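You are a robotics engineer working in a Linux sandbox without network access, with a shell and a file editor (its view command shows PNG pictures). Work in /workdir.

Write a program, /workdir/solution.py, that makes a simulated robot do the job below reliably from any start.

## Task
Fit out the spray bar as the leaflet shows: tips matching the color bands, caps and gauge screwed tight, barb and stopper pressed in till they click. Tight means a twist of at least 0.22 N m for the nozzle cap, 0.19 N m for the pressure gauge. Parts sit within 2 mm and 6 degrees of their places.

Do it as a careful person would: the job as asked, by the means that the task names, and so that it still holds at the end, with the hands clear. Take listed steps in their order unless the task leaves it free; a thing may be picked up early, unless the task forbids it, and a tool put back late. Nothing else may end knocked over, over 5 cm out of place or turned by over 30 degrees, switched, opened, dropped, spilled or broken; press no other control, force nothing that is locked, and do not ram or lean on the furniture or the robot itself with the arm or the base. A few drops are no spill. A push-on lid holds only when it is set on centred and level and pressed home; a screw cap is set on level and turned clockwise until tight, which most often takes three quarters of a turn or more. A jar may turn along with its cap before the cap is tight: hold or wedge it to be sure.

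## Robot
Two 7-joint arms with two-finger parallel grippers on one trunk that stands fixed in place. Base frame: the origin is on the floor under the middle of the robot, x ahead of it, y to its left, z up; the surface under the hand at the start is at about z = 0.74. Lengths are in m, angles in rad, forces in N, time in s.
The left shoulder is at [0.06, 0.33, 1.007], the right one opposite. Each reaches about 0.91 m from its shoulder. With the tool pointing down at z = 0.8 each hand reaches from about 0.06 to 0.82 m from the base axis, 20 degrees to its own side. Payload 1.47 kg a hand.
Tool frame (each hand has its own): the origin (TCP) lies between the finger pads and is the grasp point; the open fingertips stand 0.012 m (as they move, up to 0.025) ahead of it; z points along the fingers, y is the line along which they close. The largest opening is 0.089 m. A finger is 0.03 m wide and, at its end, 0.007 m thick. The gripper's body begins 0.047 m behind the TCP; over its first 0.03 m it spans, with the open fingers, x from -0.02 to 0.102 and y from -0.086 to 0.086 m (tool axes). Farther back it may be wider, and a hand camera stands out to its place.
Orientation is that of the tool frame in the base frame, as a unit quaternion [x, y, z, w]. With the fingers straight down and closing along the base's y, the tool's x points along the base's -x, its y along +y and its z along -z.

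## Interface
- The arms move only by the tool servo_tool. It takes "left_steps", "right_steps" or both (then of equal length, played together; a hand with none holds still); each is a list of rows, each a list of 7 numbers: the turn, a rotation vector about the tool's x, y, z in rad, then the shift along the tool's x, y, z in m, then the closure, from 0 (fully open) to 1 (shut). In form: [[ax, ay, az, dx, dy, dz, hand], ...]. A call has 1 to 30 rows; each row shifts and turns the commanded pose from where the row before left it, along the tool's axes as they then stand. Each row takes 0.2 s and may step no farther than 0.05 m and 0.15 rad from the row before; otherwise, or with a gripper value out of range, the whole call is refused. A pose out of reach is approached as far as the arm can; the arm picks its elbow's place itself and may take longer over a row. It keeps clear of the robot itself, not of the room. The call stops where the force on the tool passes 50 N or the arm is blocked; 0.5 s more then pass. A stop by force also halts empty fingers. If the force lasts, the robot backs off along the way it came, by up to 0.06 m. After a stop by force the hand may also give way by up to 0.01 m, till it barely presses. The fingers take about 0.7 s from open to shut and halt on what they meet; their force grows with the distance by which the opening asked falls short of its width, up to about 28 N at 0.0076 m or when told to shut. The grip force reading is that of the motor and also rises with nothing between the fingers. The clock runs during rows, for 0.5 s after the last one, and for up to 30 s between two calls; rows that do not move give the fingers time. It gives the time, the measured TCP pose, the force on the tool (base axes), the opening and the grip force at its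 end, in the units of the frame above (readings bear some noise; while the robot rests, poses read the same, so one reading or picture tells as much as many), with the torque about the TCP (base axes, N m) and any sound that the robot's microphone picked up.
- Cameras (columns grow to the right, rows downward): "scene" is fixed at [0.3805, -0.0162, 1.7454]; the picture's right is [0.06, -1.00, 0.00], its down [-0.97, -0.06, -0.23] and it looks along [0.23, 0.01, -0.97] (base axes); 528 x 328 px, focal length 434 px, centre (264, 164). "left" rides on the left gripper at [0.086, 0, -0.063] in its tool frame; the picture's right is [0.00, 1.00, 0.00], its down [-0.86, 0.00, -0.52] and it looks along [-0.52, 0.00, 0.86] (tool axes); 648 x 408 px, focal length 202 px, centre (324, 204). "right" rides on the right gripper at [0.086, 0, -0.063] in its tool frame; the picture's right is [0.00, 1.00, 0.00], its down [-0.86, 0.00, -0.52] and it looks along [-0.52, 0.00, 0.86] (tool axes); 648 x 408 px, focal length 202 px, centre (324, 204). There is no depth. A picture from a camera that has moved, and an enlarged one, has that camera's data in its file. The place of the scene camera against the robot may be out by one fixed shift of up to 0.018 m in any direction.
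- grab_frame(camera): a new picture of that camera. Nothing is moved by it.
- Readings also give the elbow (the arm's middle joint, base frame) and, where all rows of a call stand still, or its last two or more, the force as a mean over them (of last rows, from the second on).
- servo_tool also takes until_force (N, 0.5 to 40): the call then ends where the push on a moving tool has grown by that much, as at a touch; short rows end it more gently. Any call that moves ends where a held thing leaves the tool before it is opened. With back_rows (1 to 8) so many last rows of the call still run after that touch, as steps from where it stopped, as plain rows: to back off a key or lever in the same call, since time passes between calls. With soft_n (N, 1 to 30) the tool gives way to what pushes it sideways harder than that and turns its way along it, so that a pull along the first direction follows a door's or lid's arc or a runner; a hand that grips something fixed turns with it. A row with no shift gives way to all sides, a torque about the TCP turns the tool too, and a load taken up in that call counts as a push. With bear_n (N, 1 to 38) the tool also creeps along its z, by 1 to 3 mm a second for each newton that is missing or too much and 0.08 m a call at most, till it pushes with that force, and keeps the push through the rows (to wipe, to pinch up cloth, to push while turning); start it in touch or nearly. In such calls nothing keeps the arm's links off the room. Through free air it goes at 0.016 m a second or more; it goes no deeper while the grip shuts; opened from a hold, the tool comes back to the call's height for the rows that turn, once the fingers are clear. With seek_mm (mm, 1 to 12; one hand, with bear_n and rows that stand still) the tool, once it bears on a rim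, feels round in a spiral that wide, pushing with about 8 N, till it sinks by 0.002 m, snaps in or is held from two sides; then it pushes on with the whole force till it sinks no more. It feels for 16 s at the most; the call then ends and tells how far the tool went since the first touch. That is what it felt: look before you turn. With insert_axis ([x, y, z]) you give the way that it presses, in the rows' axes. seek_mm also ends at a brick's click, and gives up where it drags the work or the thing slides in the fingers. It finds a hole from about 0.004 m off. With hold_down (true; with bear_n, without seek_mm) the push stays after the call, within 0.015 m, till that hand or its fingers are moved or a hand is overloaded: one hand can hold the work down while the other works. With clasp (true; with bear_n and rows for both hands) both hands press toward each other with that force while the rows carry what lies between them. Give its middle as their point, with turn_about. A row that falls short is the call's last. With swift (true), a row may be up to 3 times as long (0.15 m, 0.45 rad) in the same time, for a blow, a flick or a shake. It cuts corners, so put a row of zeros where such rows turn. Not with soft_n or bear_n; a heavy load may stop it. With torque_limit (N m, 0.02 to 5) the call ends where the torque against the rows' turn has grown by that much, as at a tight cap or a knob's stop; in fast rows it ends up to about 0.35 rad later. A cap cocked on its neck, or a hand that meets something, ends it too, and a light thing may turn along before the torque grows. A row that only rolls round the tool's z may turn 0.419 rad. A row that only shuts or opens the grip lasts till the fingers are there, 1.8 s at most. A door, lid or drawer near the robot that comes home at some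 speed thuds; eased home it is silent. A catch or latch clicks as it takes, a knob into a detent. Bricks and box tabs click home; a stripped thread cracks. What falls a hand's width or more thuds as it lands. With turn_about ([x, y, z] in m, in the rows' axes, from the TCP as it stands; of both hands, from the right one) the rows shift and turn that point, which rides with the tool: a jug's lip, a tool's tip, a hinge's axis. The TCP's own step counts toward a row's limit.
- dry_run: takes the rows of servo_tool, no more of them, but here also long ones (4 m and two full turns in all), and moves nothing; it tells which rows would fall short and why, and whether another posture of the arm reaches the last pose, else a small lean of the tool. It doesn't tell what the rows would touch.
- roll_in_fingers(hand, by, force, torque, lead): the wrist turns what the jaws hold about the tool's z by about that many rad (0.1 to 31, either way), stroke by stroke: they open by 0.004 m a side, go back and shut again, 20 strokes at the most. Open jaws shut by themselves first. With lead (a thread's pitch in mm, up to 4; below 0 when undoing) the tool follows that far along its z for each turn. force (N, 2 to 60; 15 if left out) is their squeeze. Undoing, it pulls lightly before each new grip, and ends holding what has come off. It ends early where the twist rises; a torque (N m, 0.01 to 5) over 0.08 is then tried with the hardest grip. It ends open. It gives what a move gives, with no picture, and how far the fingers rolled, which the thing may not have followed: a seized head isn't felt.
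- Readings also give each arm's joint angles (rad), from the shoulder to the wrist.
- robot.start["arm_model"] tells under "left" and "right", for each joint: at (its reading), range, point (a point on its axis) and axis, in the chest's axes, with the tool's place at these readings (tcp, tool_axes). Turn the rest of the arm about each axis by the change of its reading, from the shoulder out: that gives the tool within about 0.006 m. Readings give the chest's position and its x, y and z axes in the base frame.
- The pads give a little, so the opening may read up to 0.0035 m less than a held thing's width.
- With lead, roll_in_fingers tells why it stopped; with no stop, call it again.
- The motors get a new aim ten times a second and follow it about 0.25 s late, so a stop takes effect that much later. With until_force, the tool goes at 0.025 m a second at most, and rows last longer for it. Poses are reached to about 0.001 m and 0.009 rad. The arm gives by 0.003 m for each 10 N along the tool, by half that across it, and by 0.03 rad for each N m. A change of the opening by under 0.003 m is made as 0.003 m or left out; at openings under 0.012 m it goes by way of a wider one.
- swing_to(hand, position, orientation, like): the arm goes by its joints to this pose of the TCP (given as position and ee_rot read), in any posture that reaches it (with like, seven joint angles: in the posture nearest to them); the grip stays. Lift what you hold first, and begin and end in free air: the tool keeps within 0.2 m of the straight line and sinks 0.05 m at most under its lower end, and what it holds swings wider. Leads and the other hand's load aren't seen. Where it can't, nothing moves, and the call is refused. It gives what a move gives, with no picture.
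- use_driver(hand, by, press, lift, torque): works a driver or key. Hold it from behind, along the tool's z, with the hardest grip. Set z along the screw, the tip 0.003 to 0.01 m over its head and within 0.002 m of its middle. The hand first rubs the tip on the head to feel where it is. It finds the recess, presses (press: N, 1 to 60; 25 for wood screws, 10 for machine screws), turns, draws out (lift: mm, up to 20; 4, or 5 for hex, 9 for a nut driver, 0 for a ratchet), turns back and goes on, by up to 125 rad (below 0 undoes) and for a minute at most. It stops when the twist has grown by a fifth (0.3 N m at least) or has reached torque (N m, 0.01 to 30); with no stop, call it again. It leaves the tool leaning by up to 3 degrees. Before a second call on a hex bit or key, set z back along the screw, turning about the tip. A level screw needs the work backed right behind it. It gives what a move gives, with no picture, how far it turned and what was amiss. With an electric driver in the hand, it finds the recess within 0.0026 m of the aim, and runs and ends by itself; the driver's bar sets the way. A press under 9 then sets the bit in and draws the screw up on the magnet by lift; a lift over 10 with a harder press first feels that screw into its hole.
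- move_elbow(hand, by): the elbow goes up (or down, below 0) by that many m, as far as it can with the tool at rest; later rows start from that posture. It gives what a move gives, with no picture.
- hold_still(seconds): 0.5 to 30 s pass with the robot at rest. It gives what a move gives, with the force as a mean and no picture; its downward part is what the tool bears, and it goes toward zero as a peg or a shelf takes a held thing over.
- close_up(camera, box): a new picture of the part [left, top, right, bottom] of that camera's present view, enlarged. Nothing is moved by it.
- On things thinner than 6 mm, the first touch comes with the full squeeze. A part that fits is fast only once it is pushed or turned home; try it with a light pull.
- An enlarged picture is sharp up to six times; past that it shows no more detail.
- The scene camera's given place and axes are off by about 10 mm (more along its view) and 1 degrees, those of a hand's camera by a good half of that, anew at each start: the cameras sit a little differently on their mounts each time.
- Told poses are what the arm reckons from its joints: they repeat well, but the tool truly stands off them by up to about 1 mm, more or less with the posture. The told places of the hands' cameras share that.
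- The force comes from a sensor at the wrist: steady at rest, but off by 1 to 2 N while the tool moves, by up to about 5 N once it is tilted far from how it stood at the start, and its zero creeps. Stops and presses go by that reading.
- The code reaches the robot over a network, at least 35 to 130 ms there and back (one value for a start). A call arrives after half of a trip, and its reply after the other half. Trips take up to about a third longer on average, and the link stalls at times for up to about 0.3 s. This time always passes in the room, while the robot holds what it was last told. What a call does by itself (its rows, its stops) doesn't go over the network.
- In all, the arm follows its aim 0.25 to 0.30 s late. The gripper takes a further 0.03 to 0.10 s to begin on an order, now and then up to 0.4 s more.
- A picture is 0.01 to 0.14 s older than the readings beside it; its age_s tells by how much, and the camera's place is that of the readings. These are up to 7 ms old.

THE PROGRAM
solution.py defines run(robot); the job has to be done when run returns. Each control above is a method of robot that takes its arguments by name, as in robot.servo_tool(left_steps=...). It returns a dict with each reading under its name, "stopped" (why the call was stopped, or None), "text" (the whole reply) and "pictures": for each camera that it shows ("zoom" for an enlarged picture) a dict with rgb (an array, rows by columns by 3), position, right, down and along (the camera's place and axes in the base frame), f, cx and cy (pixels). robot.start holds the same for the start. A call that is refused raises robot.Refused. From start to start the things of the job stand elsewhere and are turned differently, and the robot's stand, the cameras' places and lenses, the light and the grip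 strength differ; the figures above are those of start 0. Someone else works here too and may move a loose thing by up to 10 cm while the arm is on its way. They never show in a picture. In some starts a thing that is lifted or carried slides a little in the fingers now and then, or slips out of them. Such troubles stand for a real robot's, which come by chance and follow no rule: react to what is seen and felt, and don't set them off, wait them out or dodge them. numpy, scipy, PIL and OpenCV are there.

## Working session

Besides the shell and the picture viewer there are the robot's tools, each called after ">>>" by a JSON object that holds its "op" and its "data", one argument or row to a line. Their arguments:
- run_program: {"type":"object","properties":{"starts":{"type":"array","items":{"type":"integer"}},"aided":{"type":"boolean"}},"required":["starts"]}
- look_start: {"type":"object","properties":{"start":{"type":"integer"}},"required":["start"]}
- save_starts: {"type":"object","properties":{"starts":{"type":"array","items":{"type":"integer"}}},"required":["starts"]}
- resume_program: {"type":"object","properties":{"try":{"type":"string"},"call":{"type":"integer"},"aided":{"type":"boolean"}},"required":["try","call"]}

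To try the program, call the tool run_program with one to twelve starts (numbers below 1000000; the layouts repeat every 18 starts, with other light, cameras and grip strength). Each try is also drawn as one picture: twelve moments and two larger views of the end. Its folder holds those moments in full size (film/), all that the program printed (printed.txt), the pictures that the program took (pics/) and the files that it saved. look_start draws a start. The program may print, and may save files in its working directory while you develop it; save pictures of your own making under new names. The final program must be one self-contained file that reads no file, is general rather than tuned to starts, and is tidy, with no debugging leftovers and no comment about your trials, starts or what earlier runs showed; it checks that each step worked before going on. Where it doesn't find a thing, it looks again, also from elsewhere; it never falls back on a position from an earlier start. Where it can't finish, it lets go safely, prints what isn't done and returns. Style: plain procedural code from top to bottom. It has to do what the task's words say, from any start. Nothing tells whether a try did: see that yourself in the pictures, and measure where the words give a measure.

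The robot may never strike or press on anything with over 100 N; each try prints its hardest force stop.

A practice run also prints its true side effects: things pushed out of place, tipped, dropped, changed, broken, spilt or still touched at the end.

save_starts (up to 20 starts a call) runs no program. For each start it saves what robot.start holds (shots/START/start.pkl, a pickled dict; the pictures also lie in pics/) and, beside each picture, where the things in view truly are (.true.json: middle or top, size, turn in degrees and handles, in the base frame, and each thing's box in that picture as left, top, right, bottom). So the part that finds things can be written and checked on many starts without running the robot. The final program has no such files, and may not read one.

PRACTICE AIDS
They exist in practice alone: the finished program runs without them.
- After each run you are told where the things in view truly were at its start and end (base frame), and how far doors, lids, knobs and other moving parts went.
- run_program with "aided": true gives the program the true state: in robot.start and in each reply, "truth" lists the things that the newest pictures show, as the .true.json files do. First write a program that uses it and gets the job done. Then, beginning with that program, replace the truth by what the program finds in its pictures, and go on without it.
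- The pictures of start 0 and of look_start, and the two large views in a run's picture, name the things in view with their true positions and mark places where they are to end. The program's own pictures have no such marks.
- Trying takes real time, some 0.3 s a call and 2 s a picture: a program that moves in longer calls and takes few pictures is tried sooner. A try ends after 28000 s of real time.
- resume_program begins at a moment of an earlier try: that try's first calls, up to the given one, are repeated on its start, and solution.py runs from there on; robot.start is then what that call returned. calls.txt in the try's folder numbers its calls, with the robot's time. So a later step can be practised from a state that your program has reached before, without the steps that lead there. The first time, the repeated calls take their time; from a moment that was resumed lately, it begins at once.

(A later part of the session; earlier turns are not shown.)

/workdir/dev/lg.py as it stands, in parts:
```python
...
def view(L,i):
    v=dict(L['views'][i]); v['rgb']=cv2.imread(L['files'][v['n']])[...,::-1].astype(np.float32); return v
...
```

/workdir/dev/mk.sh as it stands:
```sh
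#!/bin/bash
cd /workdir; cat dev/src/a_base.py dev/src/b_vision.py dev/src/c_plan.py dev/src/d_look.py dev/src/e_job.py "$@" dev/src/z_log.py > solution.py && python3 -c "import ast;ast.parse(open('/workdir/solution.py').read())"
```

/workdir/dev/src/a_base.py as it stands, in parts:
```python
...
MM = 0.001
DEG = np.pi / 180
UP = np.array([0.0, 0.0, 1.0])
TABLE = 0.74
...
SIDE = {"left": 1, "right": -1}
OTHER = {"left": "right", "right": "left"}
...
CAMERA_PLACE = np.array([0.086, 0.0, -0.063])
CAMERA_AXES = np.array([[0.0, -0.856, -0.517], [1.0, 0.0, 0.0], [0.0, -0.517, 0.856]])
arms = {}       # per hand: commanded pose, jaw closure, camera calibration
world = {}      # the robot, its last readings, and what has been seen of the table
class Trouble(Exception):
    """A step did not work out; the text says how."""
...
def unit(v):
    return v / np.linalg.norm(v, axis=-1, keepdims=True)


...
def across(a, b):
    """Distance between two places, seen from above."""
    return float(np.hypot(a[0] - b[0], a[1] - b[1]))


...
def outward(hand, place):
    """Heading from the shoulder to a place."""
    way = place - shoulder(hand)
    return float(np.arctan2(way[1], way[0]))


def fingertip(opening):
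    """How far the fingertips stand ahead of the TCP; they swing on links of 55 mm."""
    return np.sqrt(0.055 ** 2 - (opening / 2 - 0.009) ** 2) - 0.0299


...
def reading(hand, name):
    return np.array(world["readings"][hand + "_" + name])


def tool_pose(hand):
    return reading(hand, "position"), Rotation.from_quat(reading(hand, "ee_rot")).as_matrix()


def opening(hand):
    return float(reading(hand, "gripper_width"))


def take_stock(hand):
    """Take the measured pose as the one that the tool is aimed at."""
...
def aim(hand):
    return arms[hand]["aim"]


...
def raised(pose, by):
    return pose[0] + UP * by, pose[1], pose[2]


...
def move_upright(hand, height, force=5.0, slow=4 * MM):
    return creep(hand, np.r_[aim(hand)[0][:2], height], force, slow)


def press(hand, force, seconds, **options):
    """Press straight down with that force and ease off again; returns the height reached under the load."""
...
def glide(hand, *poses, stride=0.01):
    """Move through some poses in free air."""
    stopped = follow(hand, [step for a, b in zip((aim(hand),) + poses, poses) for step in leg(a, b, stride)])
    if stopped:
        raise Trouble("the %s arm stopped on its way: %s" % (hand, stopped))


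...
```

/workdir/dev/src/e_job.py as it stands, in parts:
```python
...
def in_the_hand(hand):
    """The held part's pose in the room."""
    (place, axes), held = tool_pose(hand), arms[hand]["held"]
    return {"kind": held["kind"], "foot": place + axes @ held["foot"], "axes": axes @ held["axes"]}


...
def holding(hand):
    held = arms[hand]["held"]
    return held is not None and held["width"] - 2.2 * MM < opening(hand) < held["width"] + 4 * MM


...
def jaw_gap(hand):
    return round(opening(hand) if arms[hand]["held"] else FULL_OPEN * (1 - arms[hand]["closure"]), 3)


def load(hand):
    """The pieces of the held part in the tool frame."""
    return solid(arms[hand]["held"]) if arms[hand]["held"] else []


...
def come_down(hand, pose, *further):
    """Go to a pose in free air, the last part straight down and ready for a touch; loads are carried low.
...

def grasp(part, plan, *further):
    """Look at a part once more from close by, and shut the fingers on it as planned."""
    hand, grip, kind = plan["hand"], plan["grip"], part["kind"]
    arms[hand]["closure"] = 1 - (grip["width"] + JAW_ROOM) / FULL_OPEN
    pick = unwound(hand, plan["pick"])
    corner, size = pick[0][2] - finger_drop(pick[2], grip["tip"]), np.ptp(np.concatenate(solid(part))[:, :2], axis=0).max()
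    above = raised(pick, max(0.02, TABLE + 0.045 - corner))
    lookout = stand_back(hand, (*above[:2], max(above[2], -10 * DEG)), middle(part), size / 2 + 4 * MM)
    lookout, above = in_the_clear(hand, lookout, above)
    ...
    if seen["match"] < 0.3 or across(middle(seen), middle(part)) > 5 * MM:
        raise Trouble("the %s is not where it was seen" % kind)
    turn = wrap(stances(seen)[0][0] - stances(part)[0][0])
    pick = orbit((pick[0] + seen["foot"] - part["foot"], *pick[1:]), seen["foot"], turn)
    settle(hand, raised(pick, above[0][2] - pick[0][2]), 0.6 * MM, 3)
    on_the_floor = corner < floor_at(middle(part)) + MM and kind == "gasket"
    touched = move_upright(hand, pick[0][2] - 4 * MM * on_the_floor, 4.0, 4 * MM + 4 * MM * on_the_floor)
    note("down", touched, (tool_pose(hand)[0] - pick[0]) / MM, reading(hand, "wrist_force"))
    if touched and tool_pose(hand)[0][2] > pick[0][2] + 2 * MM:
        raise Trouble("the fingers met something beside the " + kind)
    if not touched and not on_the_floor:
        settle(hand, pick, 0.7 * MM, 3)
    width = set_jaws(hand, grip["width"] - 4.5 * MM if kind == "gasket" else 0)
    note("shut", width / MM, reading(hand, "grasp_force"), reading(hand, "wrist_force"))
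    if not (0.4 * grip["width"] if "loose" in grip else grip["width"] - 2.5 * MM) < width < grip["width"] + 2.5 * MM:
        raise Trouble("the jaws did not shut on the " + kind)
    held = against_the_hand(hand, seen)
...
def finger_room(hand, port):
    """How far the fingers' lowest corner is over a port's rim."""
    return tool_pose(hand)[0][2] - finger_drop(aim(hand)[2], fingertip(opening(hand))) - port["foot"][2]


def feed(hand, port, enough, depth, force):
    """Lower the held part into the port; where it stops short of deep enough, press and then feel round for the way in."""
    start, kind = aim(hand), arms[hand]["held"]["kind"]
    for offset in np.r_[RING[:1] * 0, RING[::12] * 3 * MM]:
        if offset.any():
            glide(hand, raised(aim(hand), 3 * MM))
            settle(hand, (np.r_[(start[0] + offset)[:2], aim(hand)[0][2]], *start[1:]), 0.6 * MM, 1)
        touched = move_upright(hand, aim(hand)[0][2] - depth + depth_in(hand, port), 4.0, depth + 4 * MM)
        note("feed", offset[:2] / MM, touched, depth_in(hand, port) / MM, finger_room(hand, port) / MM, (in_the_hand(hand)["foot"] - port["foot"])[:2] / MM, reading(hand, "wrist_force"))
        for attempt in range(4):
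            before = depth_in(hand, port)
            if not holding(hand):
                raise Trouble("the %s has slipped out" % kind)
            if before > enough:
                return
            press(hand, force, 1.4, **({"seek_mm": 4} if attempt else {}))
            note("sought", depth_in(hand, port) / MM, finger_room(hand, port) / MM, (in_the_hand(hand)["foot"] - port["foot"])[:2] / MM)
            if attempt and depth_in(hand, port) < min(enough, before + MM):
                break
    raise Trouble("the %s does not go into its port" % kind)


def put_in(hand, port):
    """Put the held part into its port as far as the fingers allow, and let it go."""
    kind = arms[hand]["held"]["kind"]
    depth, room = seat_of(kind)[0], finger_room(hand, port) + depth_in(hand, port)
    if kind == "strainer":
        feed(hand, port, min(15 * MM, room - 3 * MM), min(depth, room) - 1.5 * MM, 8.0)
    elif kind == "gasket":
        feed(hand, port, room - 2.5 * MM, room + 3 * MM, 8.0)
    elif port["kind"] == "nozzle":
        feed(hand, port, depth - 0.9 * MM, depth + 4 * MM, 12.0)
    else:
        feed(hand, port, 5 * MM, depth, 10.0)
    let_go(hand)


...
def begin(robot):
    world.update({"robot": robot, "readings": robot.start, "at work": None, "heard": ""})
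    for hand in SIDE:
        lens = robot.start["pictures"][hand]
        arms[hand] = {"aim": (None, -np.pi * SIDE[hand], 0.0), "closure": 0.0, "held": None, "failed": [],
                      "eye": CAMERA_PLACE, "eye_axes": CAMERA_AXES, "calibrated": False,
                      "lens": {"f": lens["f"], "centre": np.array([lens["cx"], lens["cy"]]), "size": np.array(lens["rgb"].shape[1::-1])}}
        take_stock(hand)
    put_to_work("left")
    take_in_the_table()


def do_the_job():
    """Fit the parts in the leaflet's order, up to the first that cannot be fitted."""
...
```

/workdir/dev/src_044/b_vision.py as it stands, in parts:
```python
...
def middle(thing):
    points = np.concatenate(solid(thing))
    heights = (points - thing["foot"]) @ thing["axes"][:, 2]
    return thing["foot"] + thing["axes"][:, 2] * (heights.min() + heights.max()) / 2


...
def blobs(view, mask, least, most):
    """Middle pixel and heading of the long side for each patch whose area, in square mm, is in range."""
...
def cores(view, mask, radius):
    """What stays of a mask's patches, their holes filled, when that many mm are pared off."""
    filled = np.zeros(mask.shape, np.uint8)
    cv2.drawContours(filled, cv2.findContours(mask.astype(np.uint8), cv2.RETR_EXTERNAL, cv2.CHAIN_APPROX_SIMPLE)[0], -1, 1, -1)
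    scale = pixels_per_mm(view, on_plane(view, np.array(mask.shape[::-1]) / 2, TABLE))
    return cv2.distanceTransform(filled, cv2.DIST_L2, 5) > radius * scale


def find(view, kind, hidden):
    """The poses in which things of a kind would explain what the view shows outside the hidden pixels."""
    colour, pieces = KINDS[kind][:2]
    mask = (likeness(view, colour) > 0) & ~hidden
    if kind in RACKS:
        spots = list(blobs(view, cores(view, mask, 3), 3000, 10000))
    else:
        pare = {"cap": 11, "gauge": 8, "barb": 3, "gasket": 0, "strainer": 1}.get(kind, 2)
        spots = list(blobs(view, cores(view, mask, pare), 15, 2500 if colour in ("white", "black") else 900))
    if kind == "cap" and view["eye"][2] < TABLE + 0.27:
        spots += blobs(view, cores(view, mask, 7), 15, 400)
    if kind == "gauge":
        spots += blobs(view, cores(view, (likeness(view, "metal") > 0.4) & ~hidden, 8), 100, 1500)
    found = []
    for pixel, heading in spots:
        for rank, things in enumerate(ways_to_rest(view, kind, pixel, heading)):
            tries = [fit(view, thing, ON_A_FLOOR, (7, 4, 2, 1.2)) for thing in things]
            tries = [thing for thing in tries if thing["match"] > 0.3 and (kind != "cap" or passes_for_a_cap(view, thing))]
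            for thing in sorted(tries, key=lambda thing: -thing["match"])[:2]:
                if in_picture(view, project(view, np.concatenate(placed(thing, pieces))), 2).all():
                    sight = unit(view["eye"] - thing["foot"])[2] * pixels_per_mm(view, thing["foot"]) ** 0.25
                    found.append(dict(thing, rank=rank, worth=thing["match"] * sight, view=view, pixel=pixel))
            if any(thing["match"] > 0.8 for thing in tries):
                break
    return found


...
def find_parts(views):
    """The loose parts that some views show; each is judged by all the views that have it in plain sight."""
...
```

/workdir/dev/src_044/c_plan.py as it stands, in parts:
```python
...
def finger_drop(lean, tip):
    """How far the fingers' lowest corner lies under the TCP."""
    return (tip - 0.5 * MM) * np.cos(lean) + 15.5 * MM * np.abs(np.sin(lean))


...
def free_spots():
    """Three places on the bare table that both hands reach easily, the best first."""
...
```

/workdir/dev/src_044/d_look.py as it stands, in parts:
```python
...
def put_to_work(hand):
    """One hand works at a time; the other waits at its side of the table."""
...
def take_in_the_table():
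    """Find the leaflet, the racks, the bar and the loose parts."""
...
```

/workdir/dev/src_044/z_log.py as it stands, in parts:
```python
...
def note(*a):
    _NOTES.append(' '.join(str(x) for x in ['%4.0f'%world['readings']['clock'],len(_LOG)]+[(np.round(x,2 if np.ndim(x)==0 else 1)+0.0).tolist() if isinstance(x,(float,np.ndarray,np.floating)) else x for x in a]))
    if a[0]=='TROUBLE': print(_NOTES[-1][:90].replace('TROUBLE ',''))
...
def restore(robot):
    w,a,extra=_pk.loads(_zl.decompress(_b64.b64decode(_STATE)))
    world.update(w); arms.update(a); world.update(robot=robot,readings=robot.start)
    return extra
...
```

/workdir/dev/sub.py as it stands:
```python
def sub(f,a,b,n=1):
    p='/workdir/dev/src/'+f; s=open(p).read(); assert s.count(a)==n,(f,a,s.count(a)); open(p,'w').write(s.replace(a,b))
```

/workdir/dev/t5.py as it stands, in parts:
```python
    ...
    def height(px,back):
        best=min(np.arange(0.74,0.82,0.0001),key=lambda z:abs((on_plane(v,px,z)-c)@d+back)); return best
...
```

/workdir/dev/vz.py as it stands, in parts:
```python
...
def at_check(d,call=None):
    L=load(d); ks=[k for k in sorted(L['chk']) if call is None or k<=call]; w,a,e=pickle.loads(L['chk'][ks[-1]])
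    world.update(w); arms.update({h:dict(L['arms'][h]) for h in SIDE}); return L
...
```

View /workdir/v/a.png

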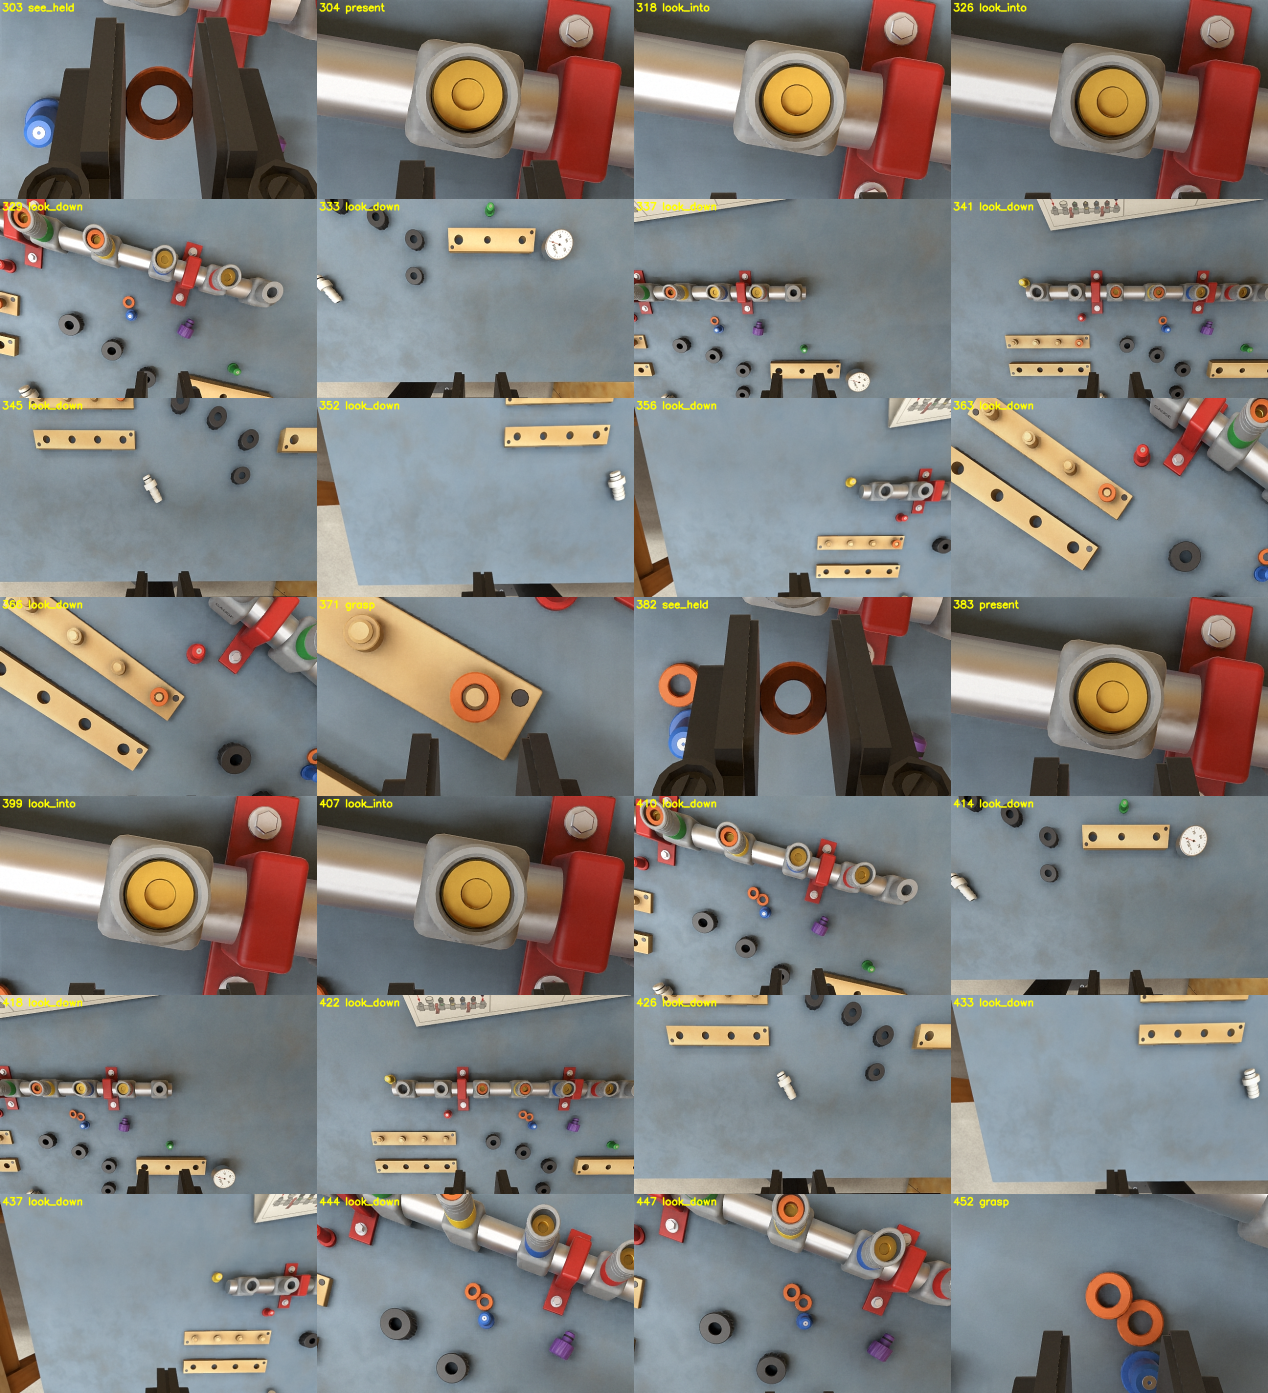

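```bash
cd /workdir; awk '$2<255' runs/044_start106/notes.txt | grep -v " gate " | cut -c1-140; cat > /tmp/t.py <<'EOF'
exec(open('/workdir/dev/vz.py').read())
import glob
for d in ['runs/044_start106','runs/039_start88','runs/044_start104']:
    L=pickle.load(open(d+'/log.pkl','rb'))
    for h in SIDE:
        a=L['arms'][h]; print(d,h,a['calibrated'],((a['eye']-CAMERA_PLACE)/MM).round(1),np.degrees(Rotation.from_matrix(a['eye_axes']@unit(CAMERA_AXES.T)).as_rotvec()).round(2))
EOF
python3 /tmp/t.py
```

```text
  86 58 close [('strainer', 0.88)]
  86 58 PLAN strainer [684.4, 307.2] 0  left 0.15 [0.0, 30.0, -30.0, 30.0] 21.5 0.0 1.0
  90 63 hover strainer [0.5, 0.6, 0.0] 0.91
  95 66 down False [0.3, -0.4, 0.0] [-0.5, 0.4, -0.5]
  97 68 shut 18.7 28.2 [-0.6, 0.4, -0.5]
 106 74 held strainer [-0.3, 0.0] 0.97 slid [0.6, 0.1, -0.2] -2.48 0.99 18.7
 106 75 port nozzle [-0.1, -2.3] 0.86
 115 79 feed [0.0, 0.0] True 11.7 9.64 [0.5, -0.2] [-0.4, 0.6, -0.9]
 117 80 bear 8.0 {} 2.0 [0.7, -0.6, 0.1] [-4.0, 2.0, 7.9] 18.7  
 118 81 bear 2.0 {'soft_n': 3.0} 1.6 [-0.1, -0.1, -4.4] [-0.4, 0.7, -1.0] 18.7  
 118 81 sought 16.1 5.24 [0.3, 0.0]
 124 88 sits strainer [-0.7, 0.1, 1.4] 0.98
 140 98 close [('strainer', 0.71)]
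 140 98 PLAN strainer [436.1, 134.5] 0  right 0.11 [50.0, 30.0, 20.0, 30.0] 21.5 0.0 1.0
 145 103 hover strainer [-1.2, 0.1, 0.0] 0.74
 149 105 down False [-0.1, -0.3, -0.1] [0.5, 0.1, 0.0]
 151 107 shut 18.7 28.0 [0.3, -0.1, -0.1]
 160 113 held strainer [-0.6, 0.1] 0.94 slid [0.2, 0.1, 0.0] -2.0 0.95 18.7
 160 114 port nozzle [0.8, 2.2] 0.9
 167 117 feed [0.0, 0.0] True 11.1 10.25 [0.1, -0.1] [0.1, -0.3, 0.1]
 169 118 bear 8.0 {} 2.0 [0.8, 0.3, 0.1] [-2.8, -1.7, 7.8] 18.4  
 171 119 bear 2.0 {'soft_n': 3.0} 1.6 [-0.1, -0.3, -2.8] [0.6, -0.1, 0.0] 18.4  
 171 119 sought 13.9 7.45 [-0.1, -0.4]
 188 120 bear 8.0 {'seek_mm': 4} 17.6 [-3.1, -2.3, -4.7] [-3.2, 0.2, 11.3] 18.4  
 190 121 bear 2.0 {'soft_n': 3.0} 1.6 [-3.1, -2.3, -4.6] [2.6, 1.5, 2.3] 18.4  
 190 121 sought 18.5 2.85 [-2.9, -2.4]
 195 128 sits strainer [-0.4, -0.1, 3.2] 0.97
 195 128 PLAN strainer [526.3, 131.4] 0  right 0.18 [40.0, 30.0, 10.0, 30.0] 21.5 0.0 1.0
 206 134 hover strainer [-1.7, 1.6, 0.0] 0.74
 211 137 down False [-0.1, 0.5, 0.2] [0.4, -0.2, 0.1]
 214 140 shut 18.4 27.8 [0.2, 0.7, 1.7]
 223 146 held strainer [-0.9, 0.1] 0.94 slid [-0.7, 0.1, -0.3] -0.88 0.94 18.4
 223 147 port nozzle [0.1, -0.1] 0.9
 231 150 feed [0.0, 0.0] True 11.9 9.64 [-0.7, 0.1] [0.5, -0.4, 0.0]
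 233 151 bear 8.0 {} 2.0 [-0.4, 0.0, -6.8] [-5.0, -1.7, 8.6] 18.4  
 234 152 bear 2.0 {'soft_n': 3.0} 1.6 [-1.1, -0.2, -6.6] [0.7, 0.5, 2.5] 18.4  
 234 152 sought 18.5 3.04 [-1.0, -0.2]
 240 159 sits strainer [0.1, 0.0, 2.8] 0.96
 245 165 close [('strainer', 0.71)]
 245 165 PLAN strainer [716.1, -54.1] 0  right 1.9 [20.0, 5.0, 10.0, 5.0] 20.5 -14.0 1.0
 250 170 hover strainer [-0.4, -0.4, 0.0] 0.76
 255 172 down False [-0.3, 0.0, 0.5] [0.3, 0.0, -0.2]
 258 174 shut 18.4 28.1 [0.4, 0.0, 0.4]
 265 180 held strainer [-3.0, 0.2] 0.8 slid [2.5, 0.4, -4.6] -15.96 0.61 18.4
 265 181 port nozzle [-0.2, -1.2] 0.87
 274 185 feed [0.0, 0.0] True 11.44 9.21 [0.3, 0.3] [0.4, 0.1, 0.9]
 276 186 bear 8.0 {} 2.0 [0.4, 0.2, 0.1] [-4.9, -0.7, 8.0] 18.4  
 277 187 bear 2.0 {'soft_n': 3.0} 1.6 [-0.3, -0.2, 0.1] [1.1, 0.9, 2.5] 18.4  
 277 187 sought 11.37 9.31 [-0.1, -0.2]
 283 188 bear 8.0 {'seek_mm': 4} 6.0 [0.3, 0.5, -7.9] [0.5, 0.5, 2.2] 18.4  stopped in row 7 (right hand): the force on the tool passed its 
 285 189 bear 2.0 {'soft_n': 3.0} 1.6 [0.3, 0.5, -7.9] [0.1, 0.0, 2.5] 18.4  
 285 189 sought 19.33 1.41 [-0.1, 0.3]
 291 196 sits strainer [0.0, 0.8, 2.2] 0.95
 305 206 close [('gasket', 0.72)]
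 305 206 PLAN gasket [640.1, 218.9] 0  left 1.45 [-10.0, 30.0, -30.0, 30.0] -0.5 0.0 0.67
 309 211 hover gasket [-0.4, 0.1, 0.0] 0.93
 314 214 down False [0.6, 0.0, -0.4] [-0.5, 0.6, -0.6]
 316 216 shut 18.4 16.4 [-0.7, 0.5, -0.6]
 323 222 held gasket [0.6, 0.1] 0.88 slid [0.7, 0.0, 1.3] 7.15 0.97 18.4
 323 223 port nozzle [-1.3, -0.9] 0.7
 330 227 feed [0.0, 0.0] True -0.7 0.44 [-0.1, 0.2] [-0.4, 0.8, -0.5]
 336 234 sits gasket [-0.1, 0.6, 7.7] 0.87
 346 242 bear 25.0 {'soft_n': 3.0} 3.0 [1.1, -0.2, -6.0] [-2.8, 2.0, 24.2] 0.0  
 348 243 bear 2.0 {'soft_n': 3.0} 2.2 [1.1, -0.2, -5.6] [2.1, -0.6, 2.8] 0.0  
 348 243 tamp 5.02 -0.98 [1.1, -0.1] [-30.0, 30.0] 
 350 244 PLAN gasket [639.6, 169.0] 0  left 1.35 [-20.0, 35.0, -30.0, 35.0] -0.5 -2.0 0.73
 362 250 hover gasket [0.2, 0.2, 0.0] 0.92
 369 254 down False [-0.3, 0.3, 0.2] [-0.5, 0.7, -1.3]
runs/044_start106 left True [-3.1 -5.6  0.9] [0.17 0.68 0.8 ]
runs/044_start106 right True [ 7.4 -5.3 -7.8] [-0.48  0.47 -0.19]
runs/039_start88 left True [-6.1  3.8 -2.4] [-0.   -0.26 -0.21]
runs/039_start88 right True [-4.4  5.4  0.1] [-0.17  0.05 -0.01]
runs/044_start104 left True [ 0.9 -1.2 -2.6] [-0.56  0.02 -0.38]
runs/044_start104 right True [  6.8  -0.3 -11. ] [-0.05 -0.59 -0.48]
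```

```bash
cd /workdir; cat > /tmp/t.py <<'EOF'
import glob,re,numpy as np
for d in sorted(glob.glob('runs/0[34][694]_*')):
    try: T=open(d+'/notes.txt').read().split('\n')
    except: continue
    o={'left':[],'right':[]}; k=None
    for l in T:
        w=l.split()
        if len(w)<4: continue
        if w[2]=='PLAN':
            k=w[3]; h='left' if ' left ' in l else 'right'
        if k=='gasket' and w[2]=='feed' and w[3]=='[0.0,' and w[4]=='0.0]': o[h].append('%.1f'%float(w[7]))
        if k=='gasket' and w[2]=='down' and w[3]=='True': o[h].append('t%s'%w[6][:-1])
    if any(o.values()): print(d[5:].replace('_start','/'),'L',*o['left'],'R',*o['right'])
EOF
python3 /tmp/t.py
```

```text
036/76 L 0.8 0.8 1.1 R 0.1
036/77 L R 0.3 t-0.4 0.1 0.2 t-0.3 0.1
036/78 L -0.1 t-0.4 -0.1 -0.1 t-0.2 -0.3 R
036/79 L 0.2 R -0.0 0.1 0.1
036/80 L 0.1 0.2 -0.2 R 0.3
036/81 L 0.2 0.2 R 0.4 0.4
036/82 L t-0.3 0.3 R 0.1 -0.0 0.1
036/83 L 0.4 t0.1 0.8 R t-0.1 0.4 0.6
036/84 L 0.1 0.1 0.0 R -0.0
036/85 L R -0.1 0.4 0.1 0.3
036/86 L 0.2 t-0.6 0.2 -0.1 R 0.2
036/87 L R 0.4 0.4 0.3 t-0.1 0.4
039/88 L 0.5 R 1.4 1.7 1.3
039/89 L -0.1 R 0.2 0.2 0.2
039/90 L -0.2 R -0.5 -0.5 -0.2
039/92 L 0.2 0.2 R -1.1 -1.2
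039/93 L R -0.0 t-0.6 -0.1 0.1 -0.1
039/94 L -0.1 -0.5 0.2 R 0.7
039/95 L R 0.1 t-0.7 0.1 0.1 t-0.5 0.1
039/96 L 0.4 t-0.1 0.6 t-0.1 0.4 R 0.7
039/97 L 0.3 R 0.2 0.1 0.4
039/98 L 0.5 1.0 0.2 R 0.3
039/99 L -0.2 -0.2 R 0.3 t-0.2 0.8
044/100 L t-0.3 -0.3 R 0.7 0.6 0.5
044/101 L 1.1 t1.0 0.9 R t0.0 0.3 0.4
044/102 L 0.2 -0.0 0.2 R -0.3
044/103 L R 0.3 -0.0 0.3 0.6
044/104 L t-0.8 -0.1 -0.1 -0.1 R -0.1
044/105 L R -0.1 -0.0 -0.1 t-0.3 0.1
044/106 L 0.4 0.6 R 3.0 2.8 t2.3 t5.8 t6.3 t1.8 2.7 t2.3 t2.4 t2.5 t2.2
044/107 L -0.3 R -1.4 -1.1 -1.2
044/108 L 0.3 R 0.3 0.5 0.4
044/109 L R 1.1 0.7 t0.6 0.9 0.9
044/110 L 0.2 0.3 R 0.2 -0.0
044/111 L R 0.3 t-0.4 0.3 0.2 0.2
```

```bash
cd /workdir; cat > /tmp/e.py <<'EOF'
exec(open('/workdir/dev/sub.py').read())
sub('a_base.py','''    return reading(hand, "position"), Rotation.from_quat(reading(hand, "ee_rot")).as_matrix()''',
'''    place = reading(hand, "position") - UP * arms[hand]["height error"]
    return place, Rotation.from_quat(reading(hand, "ee_rot")).as_matrix()''')
sub('e_job.py','''"eye": CAMERA_PLACE, "eye_axes": CAMERA_AXES, "calibrated": False,''','''"eye": CAMERA_PLACE, "eye_axes": CAMERA_AXES, "calibrated": False, "height error": 0.0,''')
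sub('e_job.py','''    put_to_work("left")
    take_in_the_table()
''','''    put_to_work("left")
    take_in_the_table()
    for hand in (world["at work"], OTHER[world["at work"]]):
        feel_the_table(hand)
''')
sub('e_job.py','''def grasp(part, plan, *further):''','''def feel_the_table(hand):
    """Touch the bare table lightly, to learn by how much the arm misjudges its height."""
    put_to_work(hand)
    arms[hand]["closure"], lean = 0.75, 30 * DEG
    for spot in free_spots():
        touch = np.r_[spot, TABLE + finger_drop(lean, fingertip(jaw_gap(hand)))]
        try:
            come_down(hand, raised((touch, outward(hand, touch), lean), 0.01), (touch, outward(hand, touch), lean))
            felt = move_upright(hand, touch[2] - 6 * MM, 4.0, 0.016)
        except Trouble:
            continue
        error = tool_pose(hand)[0][2] - finger_drop(lean, fingertip(opening(hand))) - TABLE
        note("TABLE", hand, felt, error / MM, spot / MM)
        glide(hand, raised(aim(hand), 0.03))
        if felt and abs(error) < 3.8 * MM:
            arms[hand]["height error"] += error
            take_stock(hand)
            return


def grasp(part, plan, *further):''')
sub('e_job.py','''    if touched and tool_pose(hand)[0][2] > pick[0][2] + 2 * MM:''','''    if touched and tool_pose(hand)[0][2] > pick[0][2] + 2.5 * MM:''')
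sub('e_job.py','''        feed(hand, port, room - 2.5 * MM, room + 3 * MM, 8.0)
''','''        move_upright(hand, aim(hand)[0][2] - finger_room(hand, port) - 4 * MM, 4.0, 0.016)
        note("lay", finger_room(hand, port) / MM)
        if finger_room(hand, port) > 2.5 * MM:
            press(hand, 8.0, 1.4)
        if finger_room(hand, port) > 4 * MM or not holding(hand):
            raise Trouble("the gasket does not come down on its port")
''')
sub('e_job.py','''            if before > enough:
                return
''','''            if across(in_the_hand(hand)["foot"], port["foot"]) > 8 * MM:
                break
            if before > enough:
                return
''')
sub('b_vision.py','''    if kind == "gauge":
        spots += blobs(''','''    if kind == "gasket":
        spots += blobs(view, cores(view, mask, 6), 5, 100)
    if kind == "gauge":
        spots += blobs(''')
sub('z_log.py','''    world.update(w); arms.update(a);''','''    [x.setdefault("height error",0.0) for x in a.values()]
    world.update(w); arms.update(a);''')
EOF
python3 /tmp/e.py; cat > /tmp/t.py <<'EOF'
exec(open('/workdir/dev/vz.py').read())
L=at_check('runs/044_start106',284)
vs=[view(L,i) for i,v in enumerate(L['views']) if v['call'] in (444,447)]
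t=time.time(); print([(p['kind'],middle(p).round(3),round(p['agreed'],2)) for p in find_parts(vs)], time.time()-t)
EOF
python3 /tmp/t.py; sed -n '/^def feed/,/^def seated/p' dev/src/e_job.py | grep -v note
```

```text
[('stopper', array([ 0.675, -0.222,  0.752]), 0.79), ('blue tip', array([ 0.671, -0.13 ,  0.75 ]), 0.76), ('cap', array([ 0.607, -0.112,  0.748]), 0.68), ('cap', array([ 0.633, -0.039,  0.748]), 0.65), ('gasket', array([ 0.691, -0.122,  0.742]), 0.64), ('gasket', array([ 0.697, -0.105,  0.742]), 0.6)] 0.8378336429595947
def feed(hand, port, enough, depth, force):
    """Lower the held part into the port; where it stops short of deep enough, press and then feel round for the way in."""
    start, kind = aim(hand), arms[hand]["held"]["kind"]
    for offset in np.r_[RING[:1] * 0, RING[::12] * 3 * MM]:
        if offset.any():
            glide(hand, raised(aim(hand), 3 * MM))
            settle(hand, (np.r_[(start[0] + offset)[:2], aim(hand)[0][2]], *start[1:]), 0.6 * MM, 1)
        touched = move_upright(hand, aim(hand)[0][2] - depth + depth_in(hand, port), 4.0, depth + 4 * MM)
        for attempt in range(4):
            before = depth_in(hand, port)
            if not holding(hand):
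                raise Trouble("the %s has slipped out" % kind)
            if across(in_the_hand(hand)["foot"], port["foot"]) > 8 * MM:
                break
            if before > enough:
                return
            press(hand, force, 1.4, **({"seek_mm": 4} if attempt else {}))
            if attempt and depth_in(hand, port) < min(enough, before + MM):
                break
    raise Trouble("the %s does not go into its port" % kind)


def put_in(hand, port):
    """Put the held part into its port as far as the fingers allow, and let it go."""
    kind = arms[hand]["held"]["kind"]
    depth, room = seat_of(kind)[0], finger_room(hand, port) + depth_in(hand, port)
    if kind == "strainer":
        feed(hand, port, min(15 * MM, room - 3 * MM), min(depth, room) - 1.5 * MM, 8.0)
    elif kind == "gasket":
        move_upright(hand, aim(hand)[0][2] - finger_room(hand, port) - 4 * MM, 4.0, 0.016)
        if finger_room(hand, port) > 2.5 * MM:
            press(hand, 8.0, 1.4)
        if finger_room(hand, port) > 4 * MM or not holding(hand):
            raise Trouble("the gasket does not come down on its port")
    elif port["kind"] == "nozzle":
        feed(hand, port, depth - 0.9 * MM, depth + 4 * MM, 12.0)
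    else:
        feed(hand, port, 5 * MM, depth, 10.0)
    let_go(hand)


def seated(port, kind):
```

```bash
cd /workdir; cat dev/mk.sh; wc -l dev/src/*.py; ls runs | tail -20; diff -r dev/src dev/src_044
```

```text
#!/bin/bash
cd /workdir; cat dev/src/a_base.py dev/src/b_vision.py dev/src/c_plan.py dev/src/d_look.py dev/src/e_job.py "$@" dev/src/z_log.py > solution.py && python3 -c "import ast;ast.parse(open('/workdir/solution.py').read())"
   479 dev/src/a_base.py
   546 dev/src/b_vision.py
   288 dev/src/c_plan.py
    91 dev/src/d_look.py
   683 dev/src/e_job.py
    42 dev/src/z_log.py
  2129 total
039_start96
039_start97
039_start98
039_start99
040_start91
041_start91
042_start91
043_start90
044_start100
044_start101
044_start102
044_start103
044_start104
044_start105
044_start106
044_start107
044_start108
044_start109
044_start110
044_start111
diff -r dev/src/a_base.py dev/src_044/a_base.py
94,95c94
<     place = reading(hand, "position") - UP * arms[hand]["height error"]
<     return place, Rotation.from_quat(reading(hand, "ee_rot")).as_matrix()
---
>     return reading(hand, "position"), Rotation.from_quat(reading(hand, "ee_rot")).as_matrix()
diff -r dev/src/b_vision.py dev/src_044/b_vision.py
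350,351d349
<     if kind == "gasket":
<         spots += blobs(view, cores(view, mask, 6), 5, 100)
diff -r dev/src/e_job.py dev/src_044/e_job.py
105,124d104
< def feel_the_table(hand):
<     """Touch the bare table lightly, to learn by how much the arm misjudges its height."""
<     put_to_work(hand)
<     arms[hand]["closure"], lean = 0.75, 30 * DEG
<     for spot in free_spots():
<         touch = np.r_[spot, TABLE + finger_drop(lean, fingertip(jaw_gap(hand)))]
<         try:
<             come_down(hand, raised((touch, outward(hand, touch), lean), 0.01), (touch, outward(hand, touch), lean))
<             felt = move_upright(hand, touch[2] - 6 * MM, 4.0, 0.016)
<         except Trouble:
<             continue
<         error = tool_pose(hand)[0][2] - finger_drop(lean, fingertip(opening(hand))) - TABLE
<         note("TABLE", hand, felt, error / MM, spot / MM)
<         glide(hand, raised(aim(hand), 0.03))
<         if felt and abs(error) < 3.8 * MM:
<             arms[hand]["height error"] += error
<             take_stock(hand)
<             return
< 
< 
145c125
<     if touched and tool_pose(hand)[0][2] > pick[0][2] + 2.5 * MM:
---
>     if touched and tool_pose(hand)[0][2] > pick[0][2] + 2 * MM:
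297,298d276
<             if across(in_the_hand(hand)["foot"], port["foot"]) > 8 * MM:
<                 break
315,320c293
<         move_upright(hand, aim(hand)[0][2] - finger_room(hand, port) - 4 * MM, 4.0, 0.016)
<         note("lay", finger_room(hand, port) / MM)
<         if finger_room(hand, port) > 2.5 * MM:
<             press(hand, 8.0, 1.4)
<         if finger_room(hand, port) > 4 * MM or not holding(hand):
<             raise Trouble("the gasket does not come down on its port")
---
>         feed(hand, port, room - 2.5 * MM, room + 3 * MM, 8.0)
643c616
<                       "eye": CAMERA_PLACE, "eye_axes": CAMERA_AXES, "calibrated": False, "height error": 0.0,
---
>                       "eye": CAMERA_PLACE, "eye_axes": CAMERA_AXES, "calibrated": False,
648,649d620
<     for hand in (world["at work"], OTHER[world["at work"]]):
<         feel_the_table(hand)
diff -r dev/src/z_log.py dev/src_044/z_log.py
13d12
<     [x.setdefault("height error",0.0) for x in a.values()]
```

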